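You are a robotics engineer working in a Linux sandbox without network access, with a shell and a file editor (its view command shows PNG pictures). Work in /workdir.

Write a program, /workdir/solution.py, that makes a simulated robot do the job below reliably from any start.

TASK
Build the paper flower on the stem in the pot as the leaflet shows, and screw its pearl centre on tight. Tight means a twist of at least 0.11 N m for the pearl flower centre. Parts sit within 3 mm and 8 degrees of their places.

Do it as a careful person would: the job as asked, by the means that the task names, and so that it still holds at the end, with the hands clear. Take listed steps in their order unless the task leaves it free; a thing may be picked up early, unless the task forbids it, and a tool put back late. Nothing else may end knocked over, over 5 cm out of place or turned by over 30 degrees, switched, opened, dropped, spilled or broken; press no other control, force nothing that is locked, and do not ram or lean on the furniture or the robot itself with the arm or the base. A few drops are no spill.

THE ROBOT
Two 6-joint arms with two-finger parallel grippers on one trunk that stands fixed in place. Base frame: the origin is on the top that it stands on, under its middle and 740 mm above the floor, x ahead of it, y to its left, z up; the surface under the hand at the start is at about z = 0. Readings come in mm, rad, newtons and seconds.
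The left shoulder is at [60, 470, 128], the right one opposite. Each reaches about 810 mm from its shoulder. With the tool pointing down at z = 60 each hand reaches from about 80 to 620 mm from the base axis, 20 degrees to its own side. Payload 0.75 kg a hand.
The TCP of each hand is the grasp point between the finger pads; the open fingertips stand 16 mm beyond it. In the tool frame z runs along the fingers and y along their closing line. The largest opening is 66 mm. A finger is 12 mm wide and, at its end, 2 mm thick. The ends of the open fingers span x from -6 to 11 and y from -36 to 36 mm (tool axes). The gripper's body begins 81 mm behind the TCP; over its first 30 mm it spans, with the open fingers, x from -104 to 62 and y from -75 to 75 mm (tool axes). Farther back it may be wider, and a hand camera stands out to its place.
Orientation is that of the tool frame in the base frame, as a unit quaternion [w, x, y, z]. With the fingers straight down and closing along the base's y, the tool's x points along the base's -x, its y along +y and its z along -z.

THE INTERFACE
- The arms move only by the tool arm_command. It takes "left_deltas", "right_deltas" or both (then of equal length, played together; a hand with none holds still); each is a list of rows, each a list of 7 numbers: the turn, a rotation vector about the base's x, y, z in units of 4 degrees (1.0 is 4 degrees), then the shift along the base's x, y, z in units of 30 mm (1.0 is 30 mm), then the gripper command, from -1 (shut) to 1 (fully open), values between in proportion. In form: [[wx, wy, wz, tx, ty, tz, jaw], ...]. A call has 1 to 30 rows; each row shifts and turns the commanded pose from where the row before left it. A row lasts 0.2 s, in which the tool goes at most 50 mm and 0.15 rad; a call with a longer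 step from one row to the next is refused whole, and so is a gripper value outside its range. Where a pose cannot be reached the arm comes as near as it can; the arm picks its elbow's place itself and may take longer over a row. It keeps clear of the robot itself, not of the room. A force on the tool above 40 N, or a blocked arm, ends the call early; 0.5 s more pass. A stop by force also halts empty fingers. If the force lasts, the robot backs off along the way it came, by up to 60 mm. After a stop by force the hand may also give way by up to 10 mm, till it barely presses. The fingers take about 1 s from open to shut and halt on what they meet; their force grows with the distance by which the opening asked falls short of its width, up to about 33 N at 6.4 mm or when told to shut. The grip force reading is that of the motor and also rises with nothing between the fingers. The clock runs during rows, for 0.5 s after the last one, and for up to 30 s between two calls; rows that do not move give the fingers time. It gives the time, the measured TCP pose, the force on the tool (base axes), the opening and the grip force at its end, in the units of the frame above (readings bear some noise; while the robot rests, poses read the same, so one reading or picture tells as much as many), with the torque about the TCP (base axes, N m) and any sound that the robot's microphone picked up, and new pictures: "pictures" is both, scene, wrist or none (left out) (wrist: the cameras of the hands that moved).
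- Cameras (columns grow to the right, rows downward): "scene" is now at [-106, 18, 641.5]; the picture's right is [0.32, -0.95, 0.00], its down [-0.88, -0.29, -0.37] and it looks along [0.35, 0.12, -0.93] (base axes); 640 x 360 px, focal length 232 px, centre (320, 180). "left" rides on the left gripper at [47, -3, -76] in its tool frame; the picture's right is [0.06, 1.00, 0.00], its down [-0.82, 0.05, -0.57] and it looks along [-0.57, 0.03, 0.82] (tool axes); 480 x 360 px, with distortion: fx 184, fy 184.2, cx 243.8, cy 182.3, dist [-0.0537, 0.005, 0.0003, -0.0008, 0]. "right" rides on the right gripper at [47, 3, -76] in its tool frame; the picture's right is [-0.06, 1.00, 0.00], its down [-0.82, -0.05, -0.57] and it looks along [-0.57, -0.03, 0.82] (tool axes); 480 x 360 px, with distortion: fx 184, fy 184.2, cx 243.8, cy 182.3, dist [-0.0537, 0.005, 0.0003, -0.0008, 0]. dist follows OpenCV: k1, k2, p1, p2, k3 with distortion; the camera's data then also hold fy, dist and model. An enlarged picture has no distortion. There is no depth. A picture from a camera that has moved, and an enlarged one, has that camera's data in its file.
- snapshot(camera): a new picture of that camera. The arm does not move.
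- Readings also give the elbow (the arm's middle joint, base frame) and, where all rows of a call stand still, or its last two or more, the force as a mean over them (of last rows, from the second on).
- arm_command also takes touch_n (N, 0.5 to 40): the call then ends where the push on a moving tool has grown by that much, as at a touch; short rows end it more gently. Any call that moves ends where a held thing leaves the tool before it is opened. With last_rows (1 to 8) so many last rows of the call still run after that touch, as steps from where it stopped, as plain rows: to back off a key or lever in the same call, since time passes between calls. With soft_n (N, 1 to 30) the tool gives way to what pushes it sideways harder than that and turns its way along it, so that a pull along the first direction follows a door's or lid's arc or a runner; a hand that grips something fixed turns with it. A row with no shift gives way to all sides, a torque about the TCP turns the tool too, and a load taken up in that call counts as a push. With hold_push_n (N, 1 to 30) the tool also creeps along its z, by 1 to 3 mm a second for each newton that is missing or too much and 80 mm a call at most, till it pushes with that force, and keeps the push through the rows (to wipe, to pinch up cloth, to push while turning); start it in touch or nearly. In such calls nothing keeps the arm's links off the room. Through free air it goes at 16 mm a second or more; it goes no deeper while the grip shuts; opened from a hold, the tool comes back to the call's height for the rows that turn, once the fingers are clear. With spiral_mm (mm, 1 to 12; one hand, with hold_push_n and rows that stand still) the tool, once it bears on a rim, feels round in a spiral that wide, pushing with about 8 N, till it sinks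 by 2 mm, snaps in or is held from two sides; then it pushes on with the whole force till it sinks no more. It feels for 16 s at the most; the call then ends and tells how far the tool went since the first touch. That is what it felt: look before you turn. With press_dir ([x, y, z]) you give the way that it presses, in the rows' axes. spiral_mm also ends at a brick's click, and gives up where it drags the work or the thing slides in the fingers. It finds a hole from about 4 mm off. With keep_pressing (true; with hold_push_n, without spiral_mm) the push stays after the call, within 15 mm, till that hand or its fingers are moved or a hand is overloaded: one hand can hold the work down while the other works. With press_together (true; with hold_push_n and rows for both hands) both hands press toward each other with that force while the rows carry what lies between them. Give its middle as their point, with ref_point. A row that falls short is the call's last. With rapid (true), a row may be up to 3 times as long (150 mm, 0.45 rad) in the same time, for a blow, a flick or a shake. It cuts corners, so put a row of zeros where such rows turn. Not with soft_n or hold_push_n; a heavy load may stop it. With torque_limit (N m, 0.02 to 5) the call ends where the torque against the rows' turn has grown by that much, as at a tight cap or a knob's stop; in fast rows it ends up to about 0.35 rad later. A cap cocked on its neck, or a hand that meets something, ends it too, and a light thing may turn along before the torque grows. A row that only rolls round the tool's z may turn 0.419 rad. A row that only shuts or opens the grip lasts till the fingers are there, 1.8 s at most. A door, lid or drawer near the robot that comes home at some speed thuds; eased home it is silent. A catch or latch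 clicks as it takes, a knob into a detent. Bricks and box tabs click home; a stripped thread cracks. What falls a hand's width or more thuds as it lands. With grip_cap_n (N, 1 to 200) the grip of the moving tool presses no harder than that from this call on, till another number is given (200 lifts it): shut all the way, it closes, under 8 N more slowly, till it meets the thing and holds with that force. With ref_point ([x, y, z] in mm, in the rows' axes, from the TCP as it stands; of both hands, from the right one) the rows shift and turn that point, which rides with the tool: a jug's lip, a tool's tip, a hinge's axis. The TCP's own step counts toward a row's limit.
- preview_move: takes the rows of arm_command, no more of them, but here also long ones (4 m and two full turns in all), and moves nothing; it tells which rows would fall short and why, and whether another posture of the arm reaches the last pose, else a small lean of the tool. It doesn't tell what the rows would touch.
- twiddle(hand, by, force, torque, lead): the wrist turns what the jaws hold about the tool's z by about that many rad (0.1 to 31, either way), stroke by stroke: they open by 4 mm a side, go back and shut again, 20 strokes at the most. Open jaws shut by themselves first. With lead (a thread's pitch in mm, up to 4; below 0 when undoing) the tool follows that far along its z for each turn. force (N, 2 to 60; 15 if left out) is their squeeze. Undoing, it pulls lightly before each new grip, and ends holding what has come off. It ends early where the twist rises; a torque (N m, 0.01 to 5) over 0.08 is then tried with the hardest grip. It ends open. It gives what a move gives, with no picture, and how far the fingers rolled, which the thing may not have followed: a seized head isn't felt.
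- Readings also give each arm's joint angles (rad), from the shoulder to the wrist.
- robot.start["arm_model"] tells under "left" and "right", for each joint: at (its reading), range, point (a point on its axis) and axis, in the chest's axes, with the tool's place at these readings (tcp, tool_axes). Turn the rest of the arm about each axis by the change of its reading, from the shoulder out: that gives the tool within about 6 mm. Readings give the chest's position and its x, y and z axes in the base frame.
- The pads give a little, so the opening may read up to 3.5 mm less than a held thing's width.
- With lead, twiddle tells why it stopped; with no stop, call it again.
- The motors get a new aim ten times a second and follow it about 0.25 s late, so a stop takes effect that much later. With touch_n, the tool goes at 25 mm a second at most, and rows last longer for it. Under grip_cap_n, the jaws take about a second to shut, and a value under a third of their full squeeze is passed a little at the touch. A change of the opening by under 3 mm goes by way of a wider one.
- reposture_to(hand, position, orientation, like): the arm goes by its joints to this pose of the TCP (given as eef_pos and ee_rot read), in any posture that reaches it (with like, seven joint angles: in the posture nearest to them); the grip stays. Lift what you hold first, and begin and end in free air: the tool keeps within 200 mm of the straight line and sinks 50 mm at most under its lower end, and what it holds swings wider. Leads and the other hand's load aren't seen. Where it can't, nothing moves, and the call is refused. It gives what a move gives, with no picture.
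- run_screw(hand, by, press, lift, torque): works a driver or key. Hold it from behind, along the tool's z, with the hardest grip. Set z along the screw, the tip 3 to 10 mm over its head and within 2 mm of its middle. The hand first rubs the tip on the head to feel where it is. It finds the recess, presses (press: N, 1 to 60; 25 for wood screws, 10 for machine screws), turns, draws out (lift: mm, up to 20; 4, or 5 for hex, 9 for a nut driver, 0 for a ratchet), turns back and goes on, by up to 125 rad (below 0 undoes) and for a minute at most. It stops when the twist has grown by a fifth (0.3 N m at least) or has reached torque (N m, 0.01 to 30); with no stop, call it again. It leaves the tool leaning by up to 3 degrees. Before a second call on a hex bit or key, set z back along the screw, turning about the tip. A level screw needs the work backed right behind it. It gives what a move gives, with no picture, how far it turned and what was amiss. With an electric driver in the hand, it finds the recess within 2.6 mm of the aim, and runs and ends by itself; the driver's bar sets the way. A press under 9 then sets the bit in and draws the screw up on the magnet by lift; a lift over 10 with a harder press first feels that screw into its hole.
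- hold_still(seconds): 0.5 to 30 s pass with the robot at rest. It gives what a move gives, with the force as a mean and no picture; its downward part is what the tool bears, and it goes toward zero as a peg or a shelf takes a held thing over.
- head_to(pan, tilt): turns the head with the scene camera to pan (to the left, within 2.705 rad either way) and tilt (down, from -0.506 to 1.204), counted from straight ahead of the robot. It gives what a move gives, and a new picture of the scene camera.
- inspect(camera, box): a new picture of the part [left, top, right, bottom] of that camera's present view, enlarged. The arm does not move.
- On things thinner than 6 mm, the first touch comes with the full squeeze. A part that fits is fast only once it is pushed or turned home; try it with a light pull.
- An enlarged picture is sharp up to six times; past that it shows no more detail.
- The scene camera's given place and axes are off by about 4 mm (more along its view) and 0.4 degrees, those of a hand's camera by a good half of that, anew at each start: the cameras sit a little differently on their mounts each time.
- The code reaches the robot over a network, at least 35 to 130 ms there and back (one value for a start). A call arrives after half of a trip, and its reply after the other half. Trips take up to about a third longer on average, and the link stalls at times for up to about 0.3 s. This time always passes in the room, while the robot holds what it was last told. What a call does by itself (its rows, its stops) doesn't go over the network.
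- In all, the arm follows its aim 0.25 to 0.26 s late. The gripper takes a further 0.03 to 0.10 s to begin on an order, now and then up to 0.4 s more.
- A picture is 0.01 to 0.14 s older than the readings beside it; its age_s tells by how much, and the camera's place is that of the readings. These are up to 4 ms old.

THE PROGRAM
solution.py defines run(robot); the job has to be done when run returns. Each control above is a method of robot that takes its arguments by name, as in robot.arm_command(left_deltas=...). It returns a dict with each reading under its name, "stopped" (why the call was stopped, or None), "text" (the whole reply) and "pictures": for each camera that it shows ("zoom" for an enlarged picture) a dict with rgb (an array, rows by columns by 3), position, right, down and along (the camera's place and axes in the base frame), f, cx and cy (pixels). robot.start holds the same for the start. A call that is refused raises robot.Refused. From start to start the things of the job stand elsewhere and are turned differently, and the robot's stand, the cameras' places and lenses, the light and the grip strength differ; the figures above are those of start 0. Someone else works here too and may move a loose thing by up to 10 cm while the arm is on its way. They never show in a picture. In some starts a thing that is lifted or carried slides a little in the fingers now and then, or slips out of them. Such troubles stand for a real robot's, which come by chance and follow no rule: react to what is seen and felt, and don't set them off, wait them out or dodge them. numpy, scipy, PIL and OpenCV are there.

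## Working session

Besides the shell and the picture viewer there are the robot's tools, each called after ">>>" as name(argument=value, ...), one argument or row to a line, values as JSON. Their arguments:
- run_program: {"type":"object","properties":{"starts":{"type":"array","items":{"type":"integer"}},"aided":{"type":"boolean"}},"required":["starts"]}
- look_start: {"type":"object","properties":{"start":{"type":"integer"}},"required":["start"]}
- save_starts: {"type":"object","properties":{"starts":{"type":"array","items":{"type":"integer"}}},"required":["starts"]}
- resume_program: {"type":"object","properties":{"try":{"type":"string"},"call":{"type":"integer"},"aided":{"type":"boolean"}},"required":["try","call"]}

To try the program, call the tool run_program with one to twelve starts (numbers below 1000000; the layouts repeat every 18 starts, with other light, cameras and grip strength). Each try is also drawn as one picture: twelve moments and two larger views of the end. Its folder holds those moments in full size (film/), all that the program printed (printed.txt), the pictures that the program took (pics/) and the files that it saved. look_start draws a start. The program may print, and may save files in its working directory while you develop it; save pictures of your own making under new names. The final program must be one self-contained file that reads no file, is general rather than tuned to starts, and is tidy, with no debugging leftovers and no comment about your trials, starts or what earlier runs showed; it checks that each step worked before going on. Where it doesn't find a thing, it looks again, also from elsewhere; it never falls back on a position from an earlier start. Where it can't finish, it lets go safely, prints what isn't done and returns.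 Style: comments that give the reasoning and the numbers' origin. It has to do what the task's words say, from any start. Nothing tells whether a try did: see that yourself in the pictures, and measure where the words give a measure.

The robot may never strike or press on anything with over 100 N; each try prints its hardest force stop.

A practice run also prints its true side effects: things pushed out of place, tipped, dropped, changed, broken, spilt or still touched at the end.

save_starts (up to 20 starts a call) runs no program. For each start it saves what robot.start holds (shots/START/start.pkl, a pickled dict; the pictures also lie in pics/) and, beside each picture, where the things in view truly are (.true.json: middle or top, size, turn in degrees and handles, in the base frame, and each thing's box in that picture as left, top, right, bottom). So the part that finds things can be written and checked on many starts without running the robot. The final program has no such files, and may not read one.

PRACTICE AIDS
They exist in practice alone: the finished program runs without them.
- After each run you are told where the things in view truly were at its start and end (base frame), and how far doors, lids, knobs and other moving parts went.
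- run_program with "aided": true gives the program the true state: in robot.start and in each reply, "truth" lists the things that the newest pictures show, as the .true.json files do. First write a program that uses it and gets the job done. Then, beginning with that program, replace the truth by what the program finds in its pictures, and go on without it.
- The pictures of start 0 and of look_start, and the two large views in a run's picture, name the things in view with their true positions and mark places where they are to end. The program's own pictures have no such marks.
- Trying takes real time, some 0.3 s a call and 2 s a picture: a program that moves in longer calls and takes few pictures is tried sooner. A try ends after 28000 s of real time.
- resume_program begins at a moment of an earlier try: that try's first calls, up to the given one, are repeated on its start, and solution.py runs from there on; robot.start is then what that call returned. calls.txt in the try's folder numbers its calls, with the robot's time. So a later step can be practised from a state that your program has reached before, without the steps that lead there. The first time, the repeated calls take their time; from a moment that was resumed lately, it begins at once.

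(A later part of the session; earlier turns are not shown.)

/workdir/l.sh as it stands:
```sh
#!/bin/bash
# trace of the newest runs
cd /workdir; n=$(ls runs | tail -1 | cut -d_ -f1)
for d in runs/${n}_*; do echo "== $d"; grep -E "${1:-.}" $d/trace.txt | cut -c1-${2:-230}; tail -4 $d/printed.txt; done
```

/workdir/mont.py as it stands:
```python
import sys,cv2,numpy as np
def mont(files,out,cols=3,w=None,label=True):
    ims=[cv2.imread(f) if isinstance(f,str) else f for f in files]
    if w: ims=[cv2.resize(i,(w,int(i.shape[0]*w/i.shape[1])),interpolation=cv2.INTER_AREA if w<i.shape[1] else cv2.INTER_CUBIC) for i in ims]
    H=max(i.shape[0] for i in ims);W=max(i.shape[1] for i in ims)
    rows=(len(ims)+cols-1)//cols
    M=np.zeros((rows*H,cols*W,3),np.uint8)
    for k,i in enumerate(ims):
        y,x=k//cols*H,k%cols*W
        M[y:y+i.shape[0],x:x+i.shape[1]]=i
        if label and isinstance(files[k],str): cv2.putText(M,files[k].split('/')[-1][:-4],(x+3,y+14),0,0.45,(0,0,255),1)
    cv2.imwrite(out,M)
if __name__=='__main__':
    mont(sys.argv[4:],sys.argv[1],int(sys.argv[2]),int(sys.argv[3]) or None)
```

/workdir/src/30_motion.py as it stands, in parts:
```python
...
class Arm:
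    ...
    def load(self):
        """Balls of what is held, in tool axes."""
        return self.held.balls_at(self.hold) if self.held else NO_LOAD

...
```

```bash
cd /workdir; d=runs/033_start13; awk '/STATE 7/{p=1} p' $d/trace.txt | cut -c1-250 | head -70; echo; ./l.sh "SETB|drive_to_stop|wrench|screw_on|choose_grip|misturn|pot_turn|tri "
```

```text
[468 0s] STATE 7 call 468
[469 0s]   rec scene pearl q0.87 [ 199.7 -361.7    5.7] ax[-16.3 -14. ] tilt 22.0 yaw 8.1 o135
[469 0s] choose_grip pearl right [ 3.2  0.  19.7] lean -10.0 side 0.0 spin -150.0
[471 0s]   pearl q0.94 [ 201.  -361.9    5.4] ax[-15.4 -13.4] tilt 20.9 yaw 14.4 moved [ 1.3 -0.2 -0.3] o136
[473 675s] glide right to [ 195.9 -366.7   46.1] miss [-2.5  0.6 37.8] F[-2.1, -0.2, -1.0]
[474 0s]   pearl q0.97 [ 201.5 -361.7    5.6] ax[-15.5 -13.7] tilt 21.2 yaw 17.6 moved [0.4 0.2 0.2] o137
[476 678s] glide right to [ 196.3 -366.5   24.3] miss [-1.5 -0.7 56.3] F[-1.4, -1.3, -1.7]
[478 680s] glide right to [ 196.3 -366.5   24.3] miss [-1.2 -0.8 44.4] F[-0.5, 2.3, -1.4]
[518 716s] feed False -1.0,-0.9,-144/0 0.2,1.0,-146/0 0.2,0.9,-149/0 0.4,-0.7,-151/0 1.3,0.3,-153/0 1.3,0.3,-153/0 1.3,0.3,-153/0 1.3,0.3,-153/0 1.3,0.3,-153/0 1.3,0.3,-153/0 2.0,0.7,-152/0 1.6,0.7,-152/0 1.6,0.7,-152/0 1.4,0.6,-153/0 1.4,0.6,-153/0 
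[521 719s] settle miss [-0.3  0.6 40.3]
[525 723s] feed False -0.3,0.6,-149/0 -0.1,-0.0,-149/18 -0.1,-0.0,-149/19 -0.1,-0.0,-149/21 0.3,0.0,-149/0
[525 723s] settle miss [ 0.3  0.  40.3]
[526 724s] set_opening 0 -> 0.0 18.7N
[526 724s] SETBACK the pearl is not in the fingers
[528 727s] set_opening 39.0 -> 38.9 0.1N
[532 0s]   rec scene Covered q0.69 [239.6   2.5 138.4] ax[ 0.2 -0. ] tilt 0.2 yaw 20.4 o138
[533 0s]   rec scene Covered q0.50 [239.6   2.5  71. ] ax[0. 0.] tilt 0.0 yaw 167.3 o139
[534 0s]   pot_turn 0.0 guess 0.6
[535 0s]   rec scene pearl q0.87 [ 199.4 -361.4    6.1] ax[-16.  -14.1] tilt 21.9 yaw 8.6 o140
[536 0s]   rec scene pearl q0.87 [ 199.7 -361.6    5.8] ax[-16.3 -14.1] tilt 22.1 yaw 7.1 o141
[536 0s] choose_grip pearl right [ 3.2  0.  19.7] lean -10.0 side 0.0 spin -150.0
[538 0s]   pearl q0.95 [ 200.8 -362.2    5. ] ax[-15.4 -13.4] tilt 20.9 yaw 16.4 moved [ 1.1 -0.6 -0.8] o142
[540 747s] glide right to [ 195.7 -367.    45.7] miss [-2.1  0.9 37.1] F[-1.2, -3.5, -1.6]
[541 0s]   pearl q0.96 [ 201.  -361.6    5.4] ax[-15.5 -13.6] tilt 21.1 yaw 15.9 moved [0.2 0.6 0.4] o143
[543 750s] glide right to [ 195.9 -366.4   24.1] miss [-1.7  0.1 56.6] F[-1.9, -3.0, 1.9]
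[545 752s] glide right to [ 195.9 -366.4   24.1] miss [-2.1  0.6 45.4] F[-2.1, -0.3, -0.8]
[554 762s] feed False -2.0,0.6,-144/0 0.5,-0.7,-146/2 0.3,-0.2,-147/3 0.8,1.3,-149/1 0.4,-0.4,-151/1 1.0,1.1,-152/11 0.9,1.0,-152/8 0.7,1.0,-152/2 0.7,1.0,-152/18 1.2,1.5,-151/0
[555 763s] settle miss [-0.2 -0.1 37.5]
[559 767s] feed False -0.2,-0.1,-152/0 0.3,-0.1,-152/19 0.3,-0.1,-152/19 0.3,-0.1,-152/20 0.3,-0.1,-152/0
[559 767s] settle miss [ 0.3 -0.1 37.4]
[560 769s] set_opening 0 -> 0.0 18.8N
[560 769s] SETBACK the pearl is not in the fingers
[562 772s] set_opening 39.0 -> 38.9 0.0N
[566 783s] SETBACK the right arm does not get to its goal
[568 0s]   rec scene Covered q0.69 [239.5   2.5 138.4] ax[ 0.2 -0. ] tilt 0.2 yaw 20.4 o144
[569 0s]   rec scene Covered q0.50 [239.5   2.5  71. ] ax[0. 0.] tilt 0.0 yaw 167.3 o145
[570 0s]   pot_turn 0.0 guess 0.6
[571 0s]   rec scene pearl q0.88 [ 199.5 -361.4    6.1] ax[-16.2 -14. ] tilt 22.0 yaw 10.9 o146
[572 0s]   rec scene pearl q0.88 [ 199.7 -361.7    5.7] ax[-16.3 -14. ] tilt 22.0 yaw 8.1 o147
[572 0s] choose_grip pearl right [ 3.2  0.  19.7] lean -10.0 side 0.0 spin -150.0
[574 0s]   pearl q0.94 [ 201.2 -361.8    5.7] ax[-15.4 -13.4] tilt 20.9 yaw 14.4 moved [ 1.5 -0.2  0. ] o148
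[576 794s] glide right to [ 196.1 -366.6   46.5] miss [-0.7  1.6 36.1] F[0.1, 0.8, -1.5]
[577 0s]   pearl q0.97 [ 201.1 -361.7    5.4] ax[-15.5 -13.6] tilt 21.1 yaw 17.4 moved [-0.1  0.1 -0.4] o149
[579 796s] glide right to [ 196.  -366.5   24.1] miss [ 0.4  1.6 55.8] F[1.8, 2.3, -1.8]
[581 799s] glide right to [ 196.  -366.5   24.1] miss [-0.4  0.5 44.2] F[-1.8, -1.6, -2.4]
[590 808s] feed False -0.1,0.7,-145/0 1.0,-0.7,-147/0 0.4,0.2,-150/0 1.3,0.1,-153/0 1.2,0.1,-153/0 1.1,0.1,-153/0 1.1,0.1,-153/18 1.5,0.6,-152/18 1.5,0.6,-152/15 1.5,0.6,-152/0
[593 811s] settle miss [ 0.5 -0.1 37.3]
[597 815s] feed False 0.5,-0.1,-152/0 -0.7,0.2,-152/19 -0.5,0.4,-152/21 0.2,-0.7,-152/21 0.5,0.8,-151/0
[604 822s] settle miss [ 0.1 -0.2 51.4]
[605 824s] set_opening 0 -> 0.0 19.0N
[605 824s] SETBACK the pearl is not in the fingers
[607 827s] set_opening 39.0 -> 38.9 0.2N
[611 0s]   rec scene Covered q0.68 [239.4   2.5 138.4] ax[ 0.2 -0.1] tilt 0.2 yaw 20.5 o150
[612 0s]   rec scene Covered q0.50 [239.5   2.5  71. ] ax[0. 0.] tilt 0.0 yaw 167.3 o151
[613 0s]   pot_turn 0.0 guess 0.7
[614 0s]   rec scene pearl q0.86 [ 199.4 -361.4    6.1] ax[-16.  -14.1] tilt 21.8 yaw 9.5 o152
[615 0s]   rec scene pearl q0.88 [ 199.6 -361.6    5.8] ax[-16.2 -14.1] tilt 22.0 yaw 8.0 o153
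[615 0s] choose_grip pearl right [ 3.2  0.  19.7] lean -10.0 side 0.0 spin -150.0
[617 0s]   pearl q0.95 [ 201.  -361.7    5.4] ax[-15.4 -13.5] tilt 20.9 yaw 16.2 moved [ 1.4 -0.1 -0.4] o154
[619 846s] glide right to [ 196.  -366.5   46.1] miss [-0.6  0.  34.8] F[-3.7, -1.2, -1.7]
[620 0s]   pearl q0.96 [ 201.2 -361.6    5.5] ax[-15.5 -13.6] tilt 21.1 yaw 15.8 moved [0.1 0.1 0.1] o155
[622 849s] glide right to [ 196.1 -366.4   24.2] miss [-0.7 -0.6 54.6] F[-0.1, -0.7, -3.3]
[624 851s] glide right to [ 196.1 -366.4   24.2] miss [-0.6 -0.6 44.1] F[-1.7, -1.2, -3.1]
[629 856s] feed False -0.4,-0.6,-145/0 0.4,0.3,-146/9 -0.0,-1.1,-147/1 0.0,0.0,-149/4 -0.1,-0.2,-149/4 -0.1,-0.2,-149/0
[629 856s] settle miss [-0.1 -0.2 40. ]
[633 861s] feed False -0.1,-0.2,-149/5 -0.3,0.1,-149/7 -0.4,0.1,-149/5 -0.6,-0.4,-150/0 1.9,0.1,-150/0
[636 864s] settle miss [-0.1 -0.4 38.2]
[637 865s] set_opening 0 -> 0.0 19.1N
[637 865s] SETBACK the pearl is not in the fingers
[639 868s] set_opening 39.0 -> 38.9 0.0N

== runs/033_start13
[62 0s] choose_grip leaf pair right [ 0.3  0.  20.5] lean 26.0 side 0.0 spin 30.0
[134 0s] choose_grip sleeve left [-10.6   0.   42.9] lean 26.0 side 0.0 spin 0.0
[179 0s] choose_grip calyx right [ 0.3  0.  20.5] lean 26.0 side 0.0 spin -48.0
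[219 0s] misturn calyx -7.0
[219 0s] misturn calyx -7.0
[239 0s] misturn calyx -0.3
[240 0s] choose_grip purple ring left [ 0.3  0.  20.5] lean 26.0 side 0.0 spin 150.0
[278 0s]   pot_turn 0.0 guess 3.3
[279 0s] misturn purple ring 9.0
[279 0s] misturn purple ring 9.0
[298 0s]   pot_turn 0.0 guess 3.3
[299 0s] misturn purple ring 1.9
[300 0s] choose_grip pink ring left [ 0.3  0.  20.5] lean 26.0 side 0.0 spin 120.0
[339 0s]   pot_turn 0.0 guess 0.2
[340 0s] misturn pink ring -8.7
[340 0s] misturn pink ring -8.7
[359 0s]   pot_turn 0.0 guess 0.2
[360 0s] misturn pink ring -0.2
[361 0s] choose_grip white ring right [ 0.3  0.  20.5] lean 26.0 side 0.0 spin 84.0
[402 0s]   pot_turn 0.0 guess 0.2
[403 0s] misturn white ring 10.6
[403 0s] misturn white ring 10.6
[422 0s]   pot_turn 0.0 guess 0.2
[423 0s] misturn white ring 0.4
[431 0s] choose_grip stamen ring left [ 0.3  0.  20.5] lean 26.0 side 0.0 spin -42.0
[467 0s]   pot_turn 0.0 guess 0.7
[469 0s] choose_grip pearl right [ 3.2  0.  19.7] lean -10.0 side 0.0 spin -150.0
[526 724s] SETBACK the pearl is not in the fingers
[534 0s]   pot_turn 0.0 guess 0.6
[536 0s] choose_grip pearl right [ 3.2  0.  19.7] lean -10.0 side 0.0 spin -150.0
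[560 769s] SETBACK the pearl is not in the fingers
[566 783s] SETBACK the right arm does not get to its goal
[570 0s]   pot_turn 0.0 guess 0.6
[572 0s] choose_grip pearl right [ 3.2  0.  19.7] lean -10.0 side 0.0 spin -150.0
[605 824s] SETBACK the pearl is not in the fingers
[613 0s]   pot_turn 0.0 guess 0.7
[615 0s] choose_grip pearl right [ 3.2  0.  19.7] lean -10.0 side 0.0 spin -150.0
[637 865s] SETBACK the pearl is not in the fingers
[645 0s]   pot_turn 0.0 guess 0.7
[647 0s] choose_grip pearl right [ 3.2  0.  19.7] lean -10.0 side 0.0 spin -150.0
[672 910s] SETBACK the pearl is not in the fingers
[680 0s]   pot_turn 0.0 guess 0.6
[682 0s] choose_grip pearl right [ 3.2  0.  19.7] lean -10.0 side 0.0 spin -150.0
[705 953s] SETBACK the pearl is not in the fingers
[705 953s] SETBACK 7 attempts have failed
Setback: the pearl is not in the fingers.
Giving up: 7 attempts have failed.
Not done: the pearl is not on the stem.
Not done: the pearl is not screwed tight.
== runs/033_start8
[62 0s] choose_grip leaf pair right [ 0.3  0.  20.5] lean 26.0 side 0.0 spin 78.0
[100 0s] choose_grip sleeve right [-10.6   0.   42.9] lean 26.0 side 0.0 spin 42.0
[147 0s] choose_grip calyx right [ 0.3  0.  20.5] lean 26.0 side 0.0 spin -24.0
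[183 0s] misturn calyx -12.0
[183 0s] misturn calyx -12.0
[206 0s] misturn calyx 1.9
[207 0s] choose_grip purple ring left [ 0.3  0.  20.5] lean 26.0 side 0.0 spin 36.0
[249 0s]   pot_turn 0.0 guess -3.9
[250 0s] misturn purple ring 9.6
[250 0s] misturn purple ring 9.6
[272 0s]   pot_turn 0.0 guess -3.0
[273 0s] misturn purple ring -0.5
[274 0s] choose_grip pink ring left [ 0.3  0.  20.5] lean 26.0 side 0.0 spin -114.0
[318 0s]   pot_turn 0.0 guess -3.4
[319 0s] misturn pink ring -8.5
[319 0s] misturn pink ring -8.5
[338 0s]   pot_turn 0.0 guess -3.6
[339 0s] misturn pink ring 0.2
[340 0s] choose_grip white ring right [ 0.3  0.  20.5] lean 26.0 side 0.0 spin -150.0
[382 0s]   pot_turn 0.0 guess -3.6
[383 0s] misturn white ring 9.9
[383 0s] misturn white ring 9.9
[406 0s]   pot_turn 0.0 guess -3.6
[407 0s] misturn white ring 2.2
[408 0s] choose_grip stamen ring left [ 0.3  0.  20.5] lean 26.0 side 0.0 spin 126.0
[457 0s]   pot_turn 0.0 guess -3.1
[459 0s] choose_grip pearl right [ 3.9  0.  20.2] lean -18.0 side 0.0 spin -150.0
[468 668s] SETBACK the right arm was stopped: stopped in row 14 (right hand): the held thing left the tool; the commanded pose is now the measured one
[476 0s]   pot_turn 0.0 guess -3.1
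[483 0s] choose_grip pearl right [ 3.9  0.  20.2] lean -18.0 side 0.0 spin -150.0
[499 0s]   tri 12.0 q0.47 [374.   -6.1 186.5] o138 o139
[499 0s]   tri 2.8 q0.95 [374.1  -6.  198.2] o140 o141
[531 0s]   pot_turn 0.0 guess -2.1
[532 0s] choose_wrench right [ 5.6  0.  20.6] lean -34.0 side 0.0 spin 0.0 back 10
[648 0s] drive_to_stop right p3.0 False tot 1380 lo[-2.4  0.  -1.4] hi[0.  2.  0.1] fr 0.021/0.043 w26.3 -8 -2 -0 3 0 -3 1 2 6 3 2 5
[679 0s] drive_to_stop right p3.0 False tot 1500 lo[-3.5 -0.6 -1.1] hi[0.  2.5 0.3] fr -0.001/0.048 w26.3 -9 3 4 -0 -3 -8 -3 1 -3 -8 -4 -5
[711 0s] drive_to_stop right p3.0 False tot 1620 lo[-4.7 -0.4 -1. ] hi[0.  3.5 0. ] fr 0.001/0.044 w26.0 1 -2 -4 -0 -6 -3 1 3 1 0 1 5
[743 0s] drive_to_stop right p3.0 False tot 1741 lo[-2.  -0.7 -1.3] hi[0.2 2.6 0. ] fr -0.002/0.044 w26.3 3 -3 -1 -6 2 -12 -3 -5 4 -0 -3 0
[775 0s] drive_to_stop right p3.0 False tot 1861 lo[-3.   0.  -1.5] hi[0.  2.7 0.1] fr -0.010/0.045 w26.3 -0 -3 -1 2 -6 -8 -3 -4 -5 -12 -7 -5
[807 0s] drive_to_stop right p3.0 False tot 1981 lo[-1.7 -0.8 -0.4] hi[0.  2.1 1.2] fr -0.013/0.045 w26.3 3 -4 -9 -8 -3 -5 -2 5 5 -3 -1 1
[838 0s] drive_to_stop right p3.0 False tot 2101 lo[-3.  -0.6 -0.9] hi[0.2 1.8 0.6] fr -0.022/0.046 w26.3 2 3 -3 -3 -13 -4 -4 -3 -3 -10 -5 -7
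[864 0s] drive_to_stop right p3.0 True tot 2221 lo[-3.4 -0.7 -0.1] hi[0.  2.1 0.6] fr -0.022/0.046 w26.3 -13 -4 -8 -4 -2 4 13r48 20<3>r43
[887 0s] drive_to_stop right p7.0 True tot 2249 lo[-3.7 -6.1 -1.6] hi[1.4 0.  0. ] fr -0.022/0.046 w25.7 12<2>r43 20<3>r43 12<3>r43 11<3>r43 4<3>r43 -1<5>r42 9<8>r42
[890 0s] screw_on weig[367.0, -7.0] z0 y27 t0; larg z139 y118 t0; pink z151 y-152 t0; smal z163 y-106 t0; pear[367.0, -7.0] z187 y69 t0
[895 0s]   pot_turn 14.0 guess 12.2
Setback: the right arm was stopped: stopped in row 14 (right hand): the held thing left the tool; the commanded pose is now the measured one.
Done: all eight parts are on the stem, and the pearl is tight.
```

View /workdir/runs/033_start13/film.png

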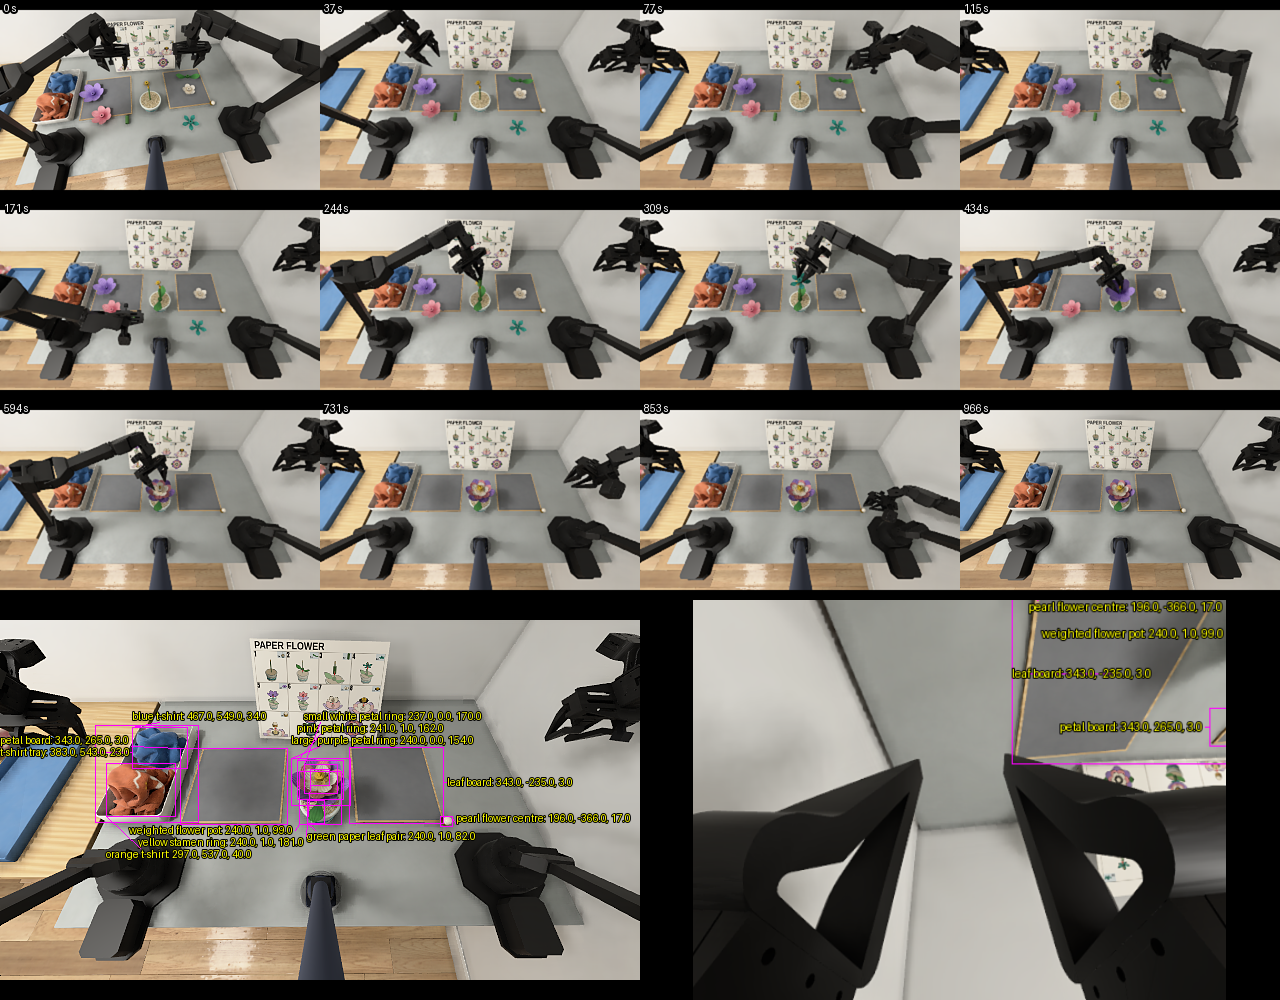

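```bash
cd /workdir && cat > dev/calls.py <<'EOF'
import pickle,sys,numpy as np
run,a,b=sys.argv[1],int(sys.argv[2]),int(sys.argv[3]);hand=sys.argv[4] if len(sys.argv)>4 else 'right'
f=open(f'runs/{run}/log.pkl','rb');n=0
while n<=b:
    try: name,kw,d=pickle.load(f)
    except EOFError: break
    if n>=a and name=='arm_command':
        print(n,len(list(kw.values())[0]),d['clock'],d[hand+'_eef_pos'],d[hand+'_joint angles'],d[hand+'_force'],d[hand+'_gripper_width'],[l for l in d['text'].split('\n') if not l.startswith(('left','chest','head','right','clock'))])
    n+=1
EOF
./py dev/calls.py 033_start13 469 490 | cut -c1-500; sed -n 1,146p src/10_geom.py
```

```text
470 25 672.7 [192.3, -371.1, 93.0] [0.377, -0.766, 0.0, 2.686, 0.257, 1.018, -2.573] [5.7, 0.5, 1.9] 65.9 []
472 6 674.1 [191.9, -370.5, 82.7] [0.391, -0.74, 0.0, 2.709, 0.257, 0.974, -2.595] [-1.2, -1.5, 4.7] 60.8 []
473 2 675.2 [192.0, -371.0, 82.5] [0.391, -0.74, 0.0, 2.709, 0.253, 0.972, -2.595] [-2.1, -0.2, -1.0] 60.8 []
475 16 676.7 [193.0, -371.3, 79.2] [0.382, -0.73, 0.0, 2.716, 0.26, 0.956, -2.621] [-1.6, -1.0, 4.0] 38.9 []
476 2 677.8 [193.2, -371.7, 78.9] [0.387, -0.73, 0.0, 2.716, 0.251, 0.955, -2.606] [-1.4, -1.3, -1.7] 38.9 []
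477 16 679.2 [193.2, -371.0, 68.0] [0.4, -0.695, 0.0, 2.74, 0.253, 0.902, -2.639] [-2.3, 0.2, 5.4] 38.9 []
478 2 680.2 [193.6, -371.3, 67.8] [0.391, -0.693, 0.0, 2.742, 0.258, 0.901, -2.651] [-0.5, 2.3, -1.4] 38.9 []
479 2 681.3 [194.4, -370.0, 65.4] [0.391, -0.674, 0.0, 2.74, 0.269, 0.89, -2.648] [-1.9, -2.3, 2.5] 38.9 []
480 2 682.3 [194.6, -369.8, 63.1] [0.403, -0.66, 0.0, 2.74, 0.258, 0.881, -2.632] [-2.6, -2.9, 2.3] 38.9 []
481 2 683.5 [195.0, -371.2, 60.8] [0.401, -0.648, 0.0, 2.74, 0.251, 0.878, -2.635] [-3.6, -1.7, 2.0] 38.9 []
482 2 684.6 [195.9, -370.0, 59.1] [0.401, -0.632, 0.0, 2.74, 0.258, 0.867, -2.635] [-4.3, -1.0, -0.5] 38.9 []
483 2 685.4 [195.9, -370.0, 59.0] [0.401, -0.632, 0.0, 2.74, 0.258, 0.867, -2.635] [-3.7, 0.0, 0.0] 38.9 []
484 2 686.3 [195.9, -370.0, 59.1] [0.401, -0.632, 0.0, 2.74, 0.258, 0.867, -2.635] [-3.3, -0.9, -0.3] 38.9 []
485 2 687.1 [196.0, -370.0, 59.1] [0.401, -0.632, 0.0, 2.74, 0.258, 0.867, -2.635] [-4.2, -0.3, 0.1] 38.9 []
486 2 688.0 [196.0, -370.0, 59.2] [0.401, -0.632, 0.0, 2.74, 0.258, 0.867, -2.635] [-3.5, -0.3, -0.1] 38.9 []
487 2 688.9 [196.1, -370.0, 59.2] [0.401, -0.632, 0.0, 2.74, 0.258, 0.867, -2.635] [-3.4, -0.2, 0.1] 38.9 []
488 2 689.7 [196.1, -370.0, 59.2] [0.4, -0.632, 0.0, 2.738, 0.26, 0.867, -2.635] [-2.6, -0.7, -0.1] 38.9 []
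489 2 690.6 [196.1, -369.9, 59.2] [0.4, -0.632, 0.0, 2.738, 0.26, 0.869, -2.635] [-2.2, 0.2, -0.3] 38.9 []
490 2 691.4 [196.1, -369.9, 59.3] [0.4, -0.632, 0.0, 2.738, 0.26, 0.869, -2.635] [-3.1, -1.0, 0.8] 38.9 []
import itertools
from collections import namedtuple
from functools import cached_property

import cv2
import numpy as np
from scipy.interpolate import CubicSpline
from scipy.spatial.transform import Rotation

# ------------------------------------------------------------------------------------------------
# Geometry. Millimetres and radians; a pose is a 4 x 4 matrix, and most helpers take stacks of them.
# ------------------------------------------------------------------------------------------------

DEG = np.pi / 180
UP = np.array([0.0, 0.0, 1.0])
norm = np.linalg.norm


def unit(v):
    return v / (norm(v, axis=-1, keepdims=True) + 1e-12)


def wrap(angle, period=2 * np.pi):
    return (angle + period / 2) % period - period / 2


def turn(axis, angle):
    """Turn about the x, y or z axis (0, 1, 2)."""
    angle = np.asarray(angle, float)
    pose = np.zeros(angle.shape + (4, 4))
    i, j = (axis + 1) % 3, (axis + 2) % 3
    pose[..., axis, axis] = pose[..., 3, 3] = 1
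    pose[..., i, i] = pose[..., j, j] = np.cos(angle)
    pose[..., j, i] = np.sin(angle)
    pose[..., i, j] = -pose[..., j, i]
    return pose


def shift(x=0.0, y=0.0, z=0.0):
    offset = np.stack(np.broadcast_arrays(x, y, z), -1)
    pose = np.tile(np.eye(4), offset.shape[:-1] + (1, 1))
    pose[..., :3, 3] = offset
    return pose


def motion(six):
    """Pose from a rotation vector and a shift."""
    pose = np.eye(4)
    pose[:3, :3] = cv2.Rodrigues(np.array(six[:3], float))[0]
    pose[:3, 3] = six[3:]
    return pose


def rotvec(pose):
    return Rotation.from_matrix(pose[..., :3, :3]).as_rotvec()


def inverse(pose):
    return np.linalg.inv(pose)


def apply(pose, points):
    points = np.asarray(points, float)
    if points.ndim == 1:
        return pose[..., :3, :3] @ points + pose[..., :3, 3]
    return points @ np.swapaxes(pose[..., :3, :3], -1, -2) + pose[..., None, :3, 3]


def between(a, b, share):
    """The pose that share of the way from a to b, on a straight line."""
    pose = a @ motion([*rotvec(inverse(a) @ b) * share, 0, 0, 0])
    pose[:3, 3] += (b - a)[:3, 3] * share
    return pose


def tilt_of(pose):
    return np.arccos(np.clip(pose[..., 2, 2], -1, 1))


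def yaw_of(pose):
    """Turn about the vertical that is left when the pose is stood upright the shortest way."""
    return np.arctan2(pose[1, 0] - pose[0, 1], pose[0, 0] + pose[1, 1])


def circle(radius, z, count):
    angle = np.arange(count) * 2 * np.pi / count
    return np.c_[radius * np.cos(angle), radius * np.sin(angle), np.full(count, float(z))]


class Chain:
    """One arm as robot.start["arm_model"] gives it: a turret, two links and a ball wrist."""

    JOINTS = [0, 1, 3, 4, 5, 6]  # the third of the seven readings is a fixed dummy

    def __init__(self, start, hand):
        model = start["arm_model"][hand]
        points = np.array(model["point"])
        upper = points[3] - points[1]
        self.limits = np.array(model["range"])[self.JOINTS]
        self.sense = model["axis"][0][2]  # the arms mirror each other
        self.shoulder = points[1] + np.round(start["chest position"])
        self.upper, self.fore = norm(upper), norm(points[5] - points[3])
        self.hand = norm(model["tcp"] - points[5])
        self.crank = np.arctan2(np.cross(model["axis"][1], UP) @ upper, upper[2]) - model["at"][1]

    def links(self, q):
        """Elbow point, wrist point and tool pose."""
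        q = np.moveaxis(np.asarray(q, float), -1, 0)
        turret = turn(2, self.sense * q[0])
        elbow = self.shoulder + (turret @ turn(1, q[1] + self.crank))[..., :3, 2] * self.upper
        fore = turret @ turn(1, q[1] + q[2])
        wrist = elbow + fore[..., :3, 2] * self.fore
        tool = fore @ turn(2, self.sense * q[3]) @ turn(1, q[4]) @ turn(2, self.sense * q[5])
        tool[..., :3, 3] = wrist + tool[..., :3, 2] * self.hand
        return elbow, wrist, tool

    def forward(self, q):
        return self.links(q)[2]

    def solve(self, tool):
        """Joint angles with the elbow up and the wrist bent forward. Out of reach, the elbow comes out straight."""
        reach = tool[..., :3, 3] - tool[..., :3, 2] * self.hand - self.shoulder
        heading = np.arctan2(reach[..., 1], reach[..., 0])
        cosine = ((reach ** 2).sum(-1) - self.upper ** 2 - self.fore ** 2) / (2 * self.upper * self.fore)
        bend = np.arccos(np.clip(cosine, -1, 1))
        lean = (np.arctan2(norm(reach[..., :2], axis=-1), reach[..., 2])
                - np.arctan2(self.fore * np.sin(bend), self.upper + self.fore * np.cos(bend)))
        rest = turn(1, -lean - bend) @ turn(2, -heading) @ tool
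        return np.stack([self.sense * heading, lean - self.crank, bend + self.crank,
                         self.sense * np.arctan2(rest[..., 1, 2], rest[..., 0, 2]), tilt_of(rest),
                         self.sense * np.arctan2(rest[..., 2, 1], -rest[..., 2, 0])], -1)

    def levers(self, q):
        """How far the weight hangs out beyond the shoulder and the elbow, in metres."""
        elbow, wrist, tool = self.links(q)
        out = turn(2, self.sense * np.asarray(q)[..., 0])[..., :3, 0]
        hand = (wrist + tool[..., :3, 3]) / 2
        fore = ((wrist + hand) / 2 - elbow) * out
        return np.stack([((elbow - self.shoulder) * out + 0.6 * fore).sum(-1), fore.sum(-1)], -1) / 1000

    def wrist_levers(self, q):
        """How fast the hand's direction sinks with the forearm's roll and with the wrist's bend."""
        q = np.moveaxis(np.asarray(q, float), -1, 0)
        pitch = q[1] + q[2]
        return np.stack([-np.sin(pitch) * np.sin(q[3]) * np.sin(q[4]),
                         np.cos(pitch) * np.sin(q[4]) + np.sin(pitch) * np.cos(q[3]) * np.cos(q[4])], -1)
```

```bash
cd /workdir && cat lib.py | head -60; cat > /tmp/a.py <<'EOF'
import sys; sys.path.insert(0,'/workdir')
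from lib import *
EOF
sed -n 1,317p src/20_calib.py
```

```text
import pickle,glob,sys,json,time,os
for _f in sorted(glob.glob('/workdir/src/*.py')): exec(compile(open(_f).read(),_f,'exec'))
from mont import mont
np.set_printoptions(precision=2,suppress=True,linewidth=170)
def rundir(n):
    a=str(n).split('.');return glob.glob(f'/workdir/runs/{int(a[0]):03d}_start'+(a[1] if len(a)>1 else '*'))[0]
class Pic(dict):
    def __missing__(s,k):
        if k=='rgb': return cv2.imread(s['file'])[...,::-1].copy()
        raise KeyError(k)
def load(n):
    d=rundir(n);f=open(d+'/log.pkl','rb');L=[]
    while True:
        try:L.append(pickle.load(f))
        except Exception:break
    for c in('scene','left','right','zoom'):
        fs=sorted(glob.glob(d+f'/pics/*_{c}.png'),key=lambda x:int(os.path.basename(x).split('_')[0]));rs=[(kw,r) for _,kw,r in L if c in r['pictures']]
        if len(fs)!=len(rs): fs=fs[-len(rs):] if len(fs)>len(rs) else [None]*(len(rs)-len(fs))+fs
        for f,(kw,r) in zip(fs,rs): r['pictures'][c]=Pic(r['pictures'][c],file=f,camera=kw.get('camera','scene') if c=='zoom' else c)
    return L
def truth(L):
    T={}
    for x in L:
        for t in x[2].get('truth',[]):T.setdefault(t['name'],t)
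    return T
def calib(n,step=1,force=False):
    L=load(n);cal=Calibration(L[0][2]);fn=f'/workdir/dev/cal_{n}.pkl'
    if os.path.exists(fn) and not force: cal.x,cal.boards,cal.covariance=pickle.load(open(fn,'rb'));return cal
    v=View([r for k,_,r in L if k=='head_to'][0]['pictures']['scene'],'scene',cal);cal.find_boards(v);cal.add(v)
    for h in HANDS:
        for r in [r for k,kw,r in L[1:] if h in r['pictures']][::step]: cal.add(View(r['pictures'][h],h,cal))
    pickle.dump((cal.x,cal.boards,cal.covariance),open(fn,'wb'));return cal
def views(L,cal,kind='zoom'): return [View(r['pictures'][kind],r['pictures'][kind]['camera'],cal) for k,kw,r in L if kind in r['pictures']]
def bgr(v,g=1): return (255*(np.clip(v.rgb if hasattr(v,'rgb') else v,0,255)/255)**g)[...,::-1].astype(np.uint8).copy()
def dots(im,px,col=(0,0,255),r=1,k=1):
    for p in np.reshape(px,(-1,2)): cv2.circle(im,tuple(int(x) for x in np.round(((p+.5)*k-.5)*16)),int(r*16),col,-1,cv2.LINE_AA,4)
    return im
def filepic(f): return Pic(json.load(open(f[:-4]+'.json')),file=f)
def loadrun(n):
    L=load(n);cal=Calibration(L[0][2]);cal.x,cal.boards,cal.covariance,index=pickle.load(open(rundir(n)+'/cal.pkl','rb'))[:4]
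    for cam in ('scene','left','right'):
        for v in views(L,cal,cam)[:10]:
            px=v.project(apply(np.array(cal.board_poses()),np.r_[circle(60,0,40),circle(110,0,80)]));c=sample(blur(v.rgb,1.5),px[v.inside(px,3)]);c=c[c.max(1)>0.5*np.percentile(v.rgb,70)]
            cal.greys[cam]+=list(c/c.mean(1,keepdims=True))
    return L,cal,index
NAMES=dict(zip(['green paper leaf pair','green stem sleeve','teal paper calyx','large purple petal ring','pink petal ring','small white petal ring','yellow stamen ring','pearl flower centre'],PARTS))
def show(v,p,pose,g=.8,col=(0,0,255),im=None):
    return dots(bgr(v,g) if im is None else im,v.project(apply(pose,np.concatenate([l.points for l in p.lines(apply(inverse(pose),v.eye))]))),col,r=1.2)
def loadstate(n):
    L=load(n);cal=Calibration(L[0][2]);d=pickle.load(open(sorted(glob.glob(rundir(n)+'/state_*.pkl'))[0],'rb'))
    cal.x,cal.boards,cal.greys,cal.fingertips=d['x'],d['boards'],d['greys'],d['tips'];return L,cal
def hs(h): return f"{h[:3,3]} lean {np.arctan2(h[0,2],-h[2,2])/DEG:.1f} side {h[1,2]/DEG:.1f} spin {np.arctan2(h[1,0],h[1,1])/DEG:.1f}"
def resumed(n,base):
    L=load(n);d=pickle.load(open(sorted(glob.glob(rundir(base)+'/state_*.pkl'))[-1],'rb'));cal=Calibration(d['start'])
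    cal.x,cal.boards,cal.greys,cal.fingertips=d['x'],d['boards'],d['greys'],d['tips'];return L,cal
def zooms(L,cal,cam=None):
    return [(View(r['pictures']['zoom'],kw['camera'],cal),{t['name'].split()[0]:t for t in r.get('truth',[])},r['pictures']['zoom']['file']) for k,kw,r in L if k=='inspect' and cam in(None,kw['camera'])]


# ------------------------------------------------------------------------------------------------
# Pictures, and the calibration that turns the motors' readings into true poses
# ------------------------------------------------------------------------------------------------

HANDS = ("left", "right")
BOARD_SIZES = ((290, 300), (290, 260))  # the two work boards, along x and y
BOARD_TOP = 6.0
FINGERTIPS = np.array([0.0, 0.0, 16.0])  # in tool axes
ANY = "any"  # stands for a colour where all that is known is that it differs from its neighbour's
BOARD_BORDER = 5.5  # width of the wooden strip round each board


def read_pose(picture):
    pose = shift(*picture["position"])
    axes = np.array([picture["right"], picture["down"], picture["along"]]).T
    pose[:3, :3] = Rotation.from_matrix(axes).as_matrix()
    return pose


def read_joints(hand, reply):
    """These are less noisy than the reading of the tool's pose."""
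    return np.array(reply[hand + "_joint angles"])[Chain.JOINTS]


def sample(image, pixels):
    """Bilinear samples of an image; zero outside it."""
    flat = np.nan_to_num(pixels.reshape(-1, 2), nan=-9).astype(np.float32)
    rows = -(-len(flat) // 1024) + 1  # cv2.remap takes no very long rows
    values = cv2.remap(image, np.resize(flat, (rows, 1024, 2)), None, cv2.INTER_LINEAR)
    return values.reshape(rows * 1024, -1)[:len(flat)].reshape(pixels.shape[:-1] + image.shape[2:])


def blur(image, sigma):
    return cv2.GaussianBlur(image.astype(np.float32), (0, 0), sigma)


def disc(radius):
    return cv2.getStructuringElement(cv2.MORPH_ELLIPSE, (2 * int(radius) + 1,) * 2)


def robust_fit(misses, x, spread, rounds):
    """Gauss-Newton with Cauchy weights. misses(x) counts in standard deviations; x is expected
    within spread of zero. Gives the best x and its covariance."""
    for _ in range(rounds):
        miss = misses(x)
        slope = np.stack([misses(x + step) - miss for step in np.diag(spread * 1e-4)], 1) * 1e4
        weighted = slope.T / (1 + (miss / 2) ** 2)
        covariance = inverse(weighted @ slope + np.eye(len(x)))
        x = x - spread * (covariance @ (weighted @ miss + x / spread))
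    return x, covariance * np.outer(spread, spread)


class View:
    """A picture with its lens. Its pose follows the calibration as that improves."""

    def __init__(self, picture, camera, calibration):
        self.camera, self.calibration = camera, calibration
        self.rgb = np.asarray(picture["rgb"], np.float32)
        self.size = np.array(self.rgb.shape[1::-1])
        self.f = np.array([picture["f"], picture.get("fy", picture["f"])])
        self.centre = np.array([picture["cx"], picture["cy"]]) - 0.5  # pixel middles are whole numbers here
        self.dist = np.array(picture.get("dist", np.zeros(5)), float)
        self.read = read_pose(picture)
        self.layers = {}
        if camera in HANDS:
            self.q = calibration.chains[camera].solve(self.read @ inverse(calibration.mounts[camera]))
        self.pose = calibration.camera_poses([self])[0]

    @property
    def eye(self):
        return self.pose[:3, 3]

    def to_pixels(self, local):
        """Pixels of points given in the camera's own axes."""
        xy = np.clip(local[..., :2] / np.maximum(local[..., 2:], 1.0), -3, 3)
        if self.dist.any():
            k1, k2, p1, p2, _ = self.dist
            r2 = (xy ** 2).sum(-1, keepdims=True)
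            xy = xy * (1 + k1 * r2 + k2 * r2 ** 2 + 2 * xy @ [[p2], [p1]]) + r2 * [p2, p1]
        return xy * self.f + self.centre

    def project(self, points, pose=None):
        return self.to_pixels(apply(inverse(self.pose if pose is None else pose), points))

    def rays(self, pixels):
        xy = (np.asarray(pixels, float) - self.centre) / self.f
        xy = cv2.undistortPoints(xy.reshape(-1, 1, 2), np.eye(3), self.dist).reshape(xy.shape)
        return unit(xy @ self.pose[:3, :2].T + self.pose[:3, 2])

    def on_level(self, pixels, z):
        rays = self.rays(pixels)
        return self.eye + rays * (z - self.eye[2]) / np.minimum(rays[..., 2:], -1e-3)

    def scale(self, point):
        """Pixels per millimetre at that point."""
        return self.f[0] / max((point - self.eye) @ self.pose[:3, 2], 30.0)

    def inside(self, pixels, margin=0):
        return ((pixels >= margin) & (pixels <= self.size - 1 - margin)).all(-1)

    @cached_property
    def chroma(self):
        """Colour as a complex number: its angle is the hue, its size the saturation."""
        rgb = blur(self.rgb, 0.8)
        level = rgb.mean(2) + 12
        fading = np.minimum(130 / level, 1)[..., None]  # a cast shows less in the highlights
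        red, green, blue = np.moveaxis(rgb / self.calibration.grey(self.camera) ** fading, -1, 0)
        return (red - (green + blue) / 2 + 0.866j * (green - blue)) / level

    @cached_property
    def black(self):
        """Where the robot's own black parts may be."""
        return ((blur(self.rgb.max(2), 0.8) < 55) & (abs(self.chroma) < 0.25)).astype(np.float32)

    def layer(self, colour):
        """From 0 to 1, how much each pixel has of a colour (hue, saturation); for None, its brightness."""
        if colour not in self.layers:
            if colour == ANY:
                layer = blur(np.log(self.rgb + 25), 1.2)
            elif colour is None:
                layer = 1.5 * np.log(self.rgb.mean(2) + 20)
            else:
                along = self.chroma * np.exp(-1j * colour[0] * DEG) / colour[1]
                layer = np.clip(1.6 * (along.real - 1.5 * abs(along.imag)) - 0.45, 0, 1)
                if colour[1] <= 0.1:  # nearly white: the tint tells it in the shade, the brightness in the light
                    layer = 0.6 * layer + self.layer(None)
            self.layers[colour] = blur(layer, 0.9)
        return self.layers[colour]


class Calibration:
    """The hands truly stand some degrees off their readings. That is well described by a zero error
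    of each joint, some sag under weight, the seat of each arm's foot and that of each camera. All are fitted
    together to the wooden borders of the two boards, as seen by all three cameras."""

    # Expected size of: joint zeros, sag of shoulder and elbow per metre of lever, sag of the wrist,
    # the camera's turn and shift on its mount, the turn and shift of the arm's foot.
    ARM = np.r_[np.array([0.6, 0.5, 0.7, 3, 2.5, 3.5, 0.7, 0.8, 0.2]) * DEG,
                [0.25 * DEG] * 3, [2.5] * 3, [0.3 * DEG] * 3, [2.0] * 3]
    SCENE = np.r_[[0.4 * DEG] * 3, 4, 4, 6]
    BOARD = np.r_[2 * DEG, 12, 12]
    SPREAD = np.r_[ARM, ARM, SCENE, BOARD, BOARD]
    SLOTS = {"left": slice(0, 21), "right": slice(21, 42), "scene": slice(42, 48), "boards": slice(48, 54)}

    def __init__(self, start):
        self.chains = {hand: Chain(start, hand) for hand in HANDS}
        self.mounts = {hand: inverse(chain.forward(read_joints(hand, start))) @ read_pose(start["pictures"][hand])
                       for hand, chain in self.chains.items()}
        self.x = np.zeros(len(self.SPREAD))
        self.covariance = np.diag(self.SPREAD ** 2)
        self.boards = []
        self.sightings = []
        self.fingertips = {}  # the point midway between them, in each hand camera's axes
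        self.greys = {camera: [] for camera in start["pictures"]}

    def grey(self, camera):
        """This camera's colour cast, as it shows on the grey boards."""
        return np.median(self.greys[camera] or [np.ones(3)], 0).astype(np.float32)

    def joint_error(self, hand, q, x):
        arm, chain = x[self.SLOTS[hand]], self.chains[hand]
        error = np.zeros(np.shape(q)) + arm[:6]
        error[..., 1:3] += arm[6:8] * chain.levers(q)
        error[..., 3:5] += arm[8] * chain.wrist_levers(q)
        return error

    def foot(self, hand, x):
        place = self.chains[hand].shoulder[:2]
        return shift(*place) @ motion(x[self.SLOTS[hand]][15:]) @ shift(*-place)

    def true_tool(self, hand, q, x=None):
        x = self.x if x is None else x
        return self.foot(hand, x) @ self.chains[hand].forward(q + self.joint_error(hand, q, x))

    def joints_for(self, hand, tool):
        """The readings at which the tool truly has this pose."""
        q = self.chains[hand].solve(inverse(self.foot(hand, self.x)) @ tool)
        return q - self.joint_error(hand, q - self.x[self.SLOTS[hand]][:6], self.x)

    def mount(self, hand, x=None):
        x = self.x if x is None else x
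        return self.mounts[hand] @ motion(x[self.SLOTS[hand]][9:15])

    def camera_poses(self, views, x=None):
        """True poses of some views of one camera."""
        x = self.x if x is None else x
        camera = views[0].camera
        if camera == "scene":
            return np.array([view.read for view in views]) @ motion(x[self.SLOTS[camera]])
        return self.true_tool(camera, np.array([view.q for view in views]), x) @ self.mount(camera, x)

    @staticmethod
    def border(size, along=0.0, inset=BOARD_BORDER / 2):
        """Points round a board's top face, in the board's axes."""
        corners = np.array([[1, 1, 0], [-1, 1, 0], [-1, -1, 0], [1, -1, 0]]) * (np.r_[size, 0] / 2 - inset)
        shares = np.linspace(0.04, 0.96, 30)[:, None] + along
        return np.concatenate([a + (b - a) * shares for a, b in zip(corners, np.roll(corners, -1, 0))])

    def board_poses(self, x=None):
        x = self.x if x is None else x
        return [board @ shift(dx, dy) @ turn(2, yaw)
                for board, (yaw, dx, dy) in zip(self.boards, x[self.SLOTS["boards"]].reshape(2, 3))]

    def floor(self, points, margin=0.0):
        """Height of the bench, or of a board that lies within margin, under each point."""
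        return BOARD_TOP * np.any([(abs(apply(inverse(pose), points)[..., :2]) < np.array(size) / 2 + margin).all(-1)
                                   for pose, size in zip(self.board_poses(), BOARD_SIZES)], 0)

    def border_points(self, x, eyes, along=0.0):
        """The middle of the wood as seen from these places: from outside, the side face shows too."""
        inner, outer = (np.concatenate([apply(pose, self.border(size, along, inset))
                                        for pose, size in zip(self.board_poses(x), BOARD_SIZES)])
                        for inset in (BOARD_BORDER, 0))
        side_shows = ((eyes[..., None, :] - outer) * (outer - inner)).sum(-1, keepdims=True) > 0
        return (inner + outer - side_shows * UP * BOARD_TOP) / 2

    @staticmethod
    def woodiness(view):
        """Bright where a narrow strip is yellower than what lies on both sides of it."""
        red, green, blue = np.moveaxis(blur(view.rgb, 0.7), -1, 0)
        yellow = ((red + green) / 2 - blue) * 140 / np.percentile(green, 70)
        return np.clip(cv2.morphologyEx(yellow.astype(np.float32), cv2.MORPH_TOPHAT, disc(9)), 0, 80)

    def find_boards(self, view):
        """Match each board's outline against a plan of the table (2 mm cells) made from a scene view."""
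        grid = np.stack(np.meshgrid(np.arange(0, 660, 2.0), np.arange(-620, 560, 2.0), [BOARD_TOP], indexing="ij"), -1)
        plan = sample(np.minimum(self.woodiness(view), 25), view.project(grid[:, :, 0]))
        plan = blur(plan, 1.5) - blur(plan, 6)
        self.boards = []
        for size in BOARD_SIZES:
            found = []
            for yaw in np.arange(-44, 45) * DEG:
                cells = np.round(apply(turn(2, yaw), self.border(size))[:, :2] / 2).astype(int)
                outline = np.zeros((221, 221), np.float32)
                outline[tuple((cells + 110).T)] = 1 / len(cells)
                _, score, _, (j, i) = cv2.minMaxLoc(cv2.filter2D(plan, -1, outline, borderType=cv2.BORDER_CONSTANT))
                found.append((score, shift(*grid[i, j, 0]) @ turn(2, yaw)))
            score, pose = max(found, key=lambda entry: entry[0])
            if score < 3:
                return False
            self.boards.append(pose)
            plan[(abs(apply(inverse(pose), grid[:, :, 0])[..., :2]) < np.array(size) / 2 + 6).all(-1)] = 0
        return True

    def pose_covariance(self, view):
        back = inverse(self.camera_poses([view])[0])
        moves = np.array([back @ self.camera_poses([view], self.x + step)[0] for step in np.diag(self.SPREAD * 1e-3)])
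        slope = np.c_[rotvec(moves), moves[:, :3, 3]].T / (self.SPREAD * 1e-3)
        return slope @ self.covariance @ slope.T + np.diag([0.1 * DEG] * 3 + [0.5] * 3) ** 2

    def add(self, view):
        """Find the borders in this view and fit everything anew. Tells whether the view was of use."""
        wood = self.woodiness(view)
        pose, covariance = self.camera_poses([view])[0], self.pose_covariance(view)
        points, ahead = self.border_points(self.x, pose[:3, 3]), self.border_points(self.x, pose[:3, 3], 0.005)

        # The best of many likely poses brings each border within reach of the search across it.
        ridges = blur(np.minimum(wood, 30), 2.5) - blur(np.minimum(wood, 30), 8)
        root = np.linalg.cholesky(covariance)
        draws = np.random.default_rng(0).normal(size=(2500, 6))
        best = np.zeros(6)
        for width in (1.3, 0.4, 0.15):
            tries = best + draws * width
            poses = pose @ np.array([motion(root @ draw) for draw in tries])
            scores = sample(ridges, view.project(points, poses)).sum(1) - 2 * (tries ** 2).sum(1)
            best = tries[scores.argmax()]

        smooth = blur(wood, 1.3)
        robot = cv2.dilate((view.rgb.max(2) < 0.4 * np.percentile(view.rgb, 70)).astype(np.float32), disc(3))
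        for reach in (7, 4, 3):
            now = pose @ motion(root @ best)
            pixels = view.project(points, now)
            normals = unit(view.project(ahead, now) - pixels)[:, ::-1] * [1, -1]
            steps = np.arange(-reach, reach + 1.0)
            profiles = sample(smooth, pixels[:, None] + normals[:, None] * steps[:, None])
            offsets, heights = peaks(profiles)
            seen = (heights > 14) & view.inside(pixels, 8) & (sample(robot, pixels) == 0)
            if seen.sum() < 25:
                return False
            targets, normals = (pixels + normals * (offsets - reach)[:, None])[seen], normals[seen]

            def misses(draw):
                return ((view.project(points[seen], pose @ motion(root @ draw)) - targets) * normals).sum(1) / 0.4

            best, _ = robust_fit(misses, best, np.ones(6), 4)
        if self.sightings and ((abs(misses(best)) < 2).sum() < max(25, 0.6 * seen.sum()) or norm(best) > 7):
            return False
        self.sightings.append((view, seen, targets, normals))
        self.x, self.covariance = robust_fit(self.misses, self.x, self.SPREAD, 8)
        view.pose = self.camera_poses([view])[0]
        spots = view.project(apply(np.array(self.board_poses()), np.r_[circle(60, 0, 40), circle(110, 0, 80)]))
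        colours = sample(blur(view.rgb, 1.5), spots[view.inside(spots, 3) & (sample(robot, spots) == 0)])
        self.greys[view.camera] += list(colours / colours.mean(1, keepdims=True))
        return True

    def misses(self, x):
        misses = [np.tile(apply(self.mount(hand, x), point) - FINGERTIPS, 9) / 0.6  # ninefold, as it is no outlier
                  for hand, point in self.fingertips.items()]
        for camera in ("scene",) + HANDS:
            sightings = [sighting for sighting in self.sightings if sighting[0].camera == camera]
            if sightings:
                poses = self.camera_poses([sighting[0] for sighting in sightings], x)
                misses += [((view.project(points[seen], pose) - targets) * normals).sum(1) / 0.4
                           for (view, seen, targets, normals), pose, points
                           in zip(sightings, poses, self.border_points(x, poses[:, :3, 3]))]
        return np.concatenate(misses)


def peaks(profiles):
    """Place (between samples) and height of each row's maximum; height 0 where that is at an end."""
    index = profiles.argmax(1)
    inner = np.clip(index, 1, profiles.shape[1] - 2)
    before, top, after = (profiles[np.arange(len(profiles)), inner + step] for step in (-1, 0, 1))
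    fraction = np.clip((after - before) / np.maximum(2 * (2 * top - before - after), 1e-6), -0.5, 0.5)
    return inner + fraction, np.where(index == inner, top, 0)
```

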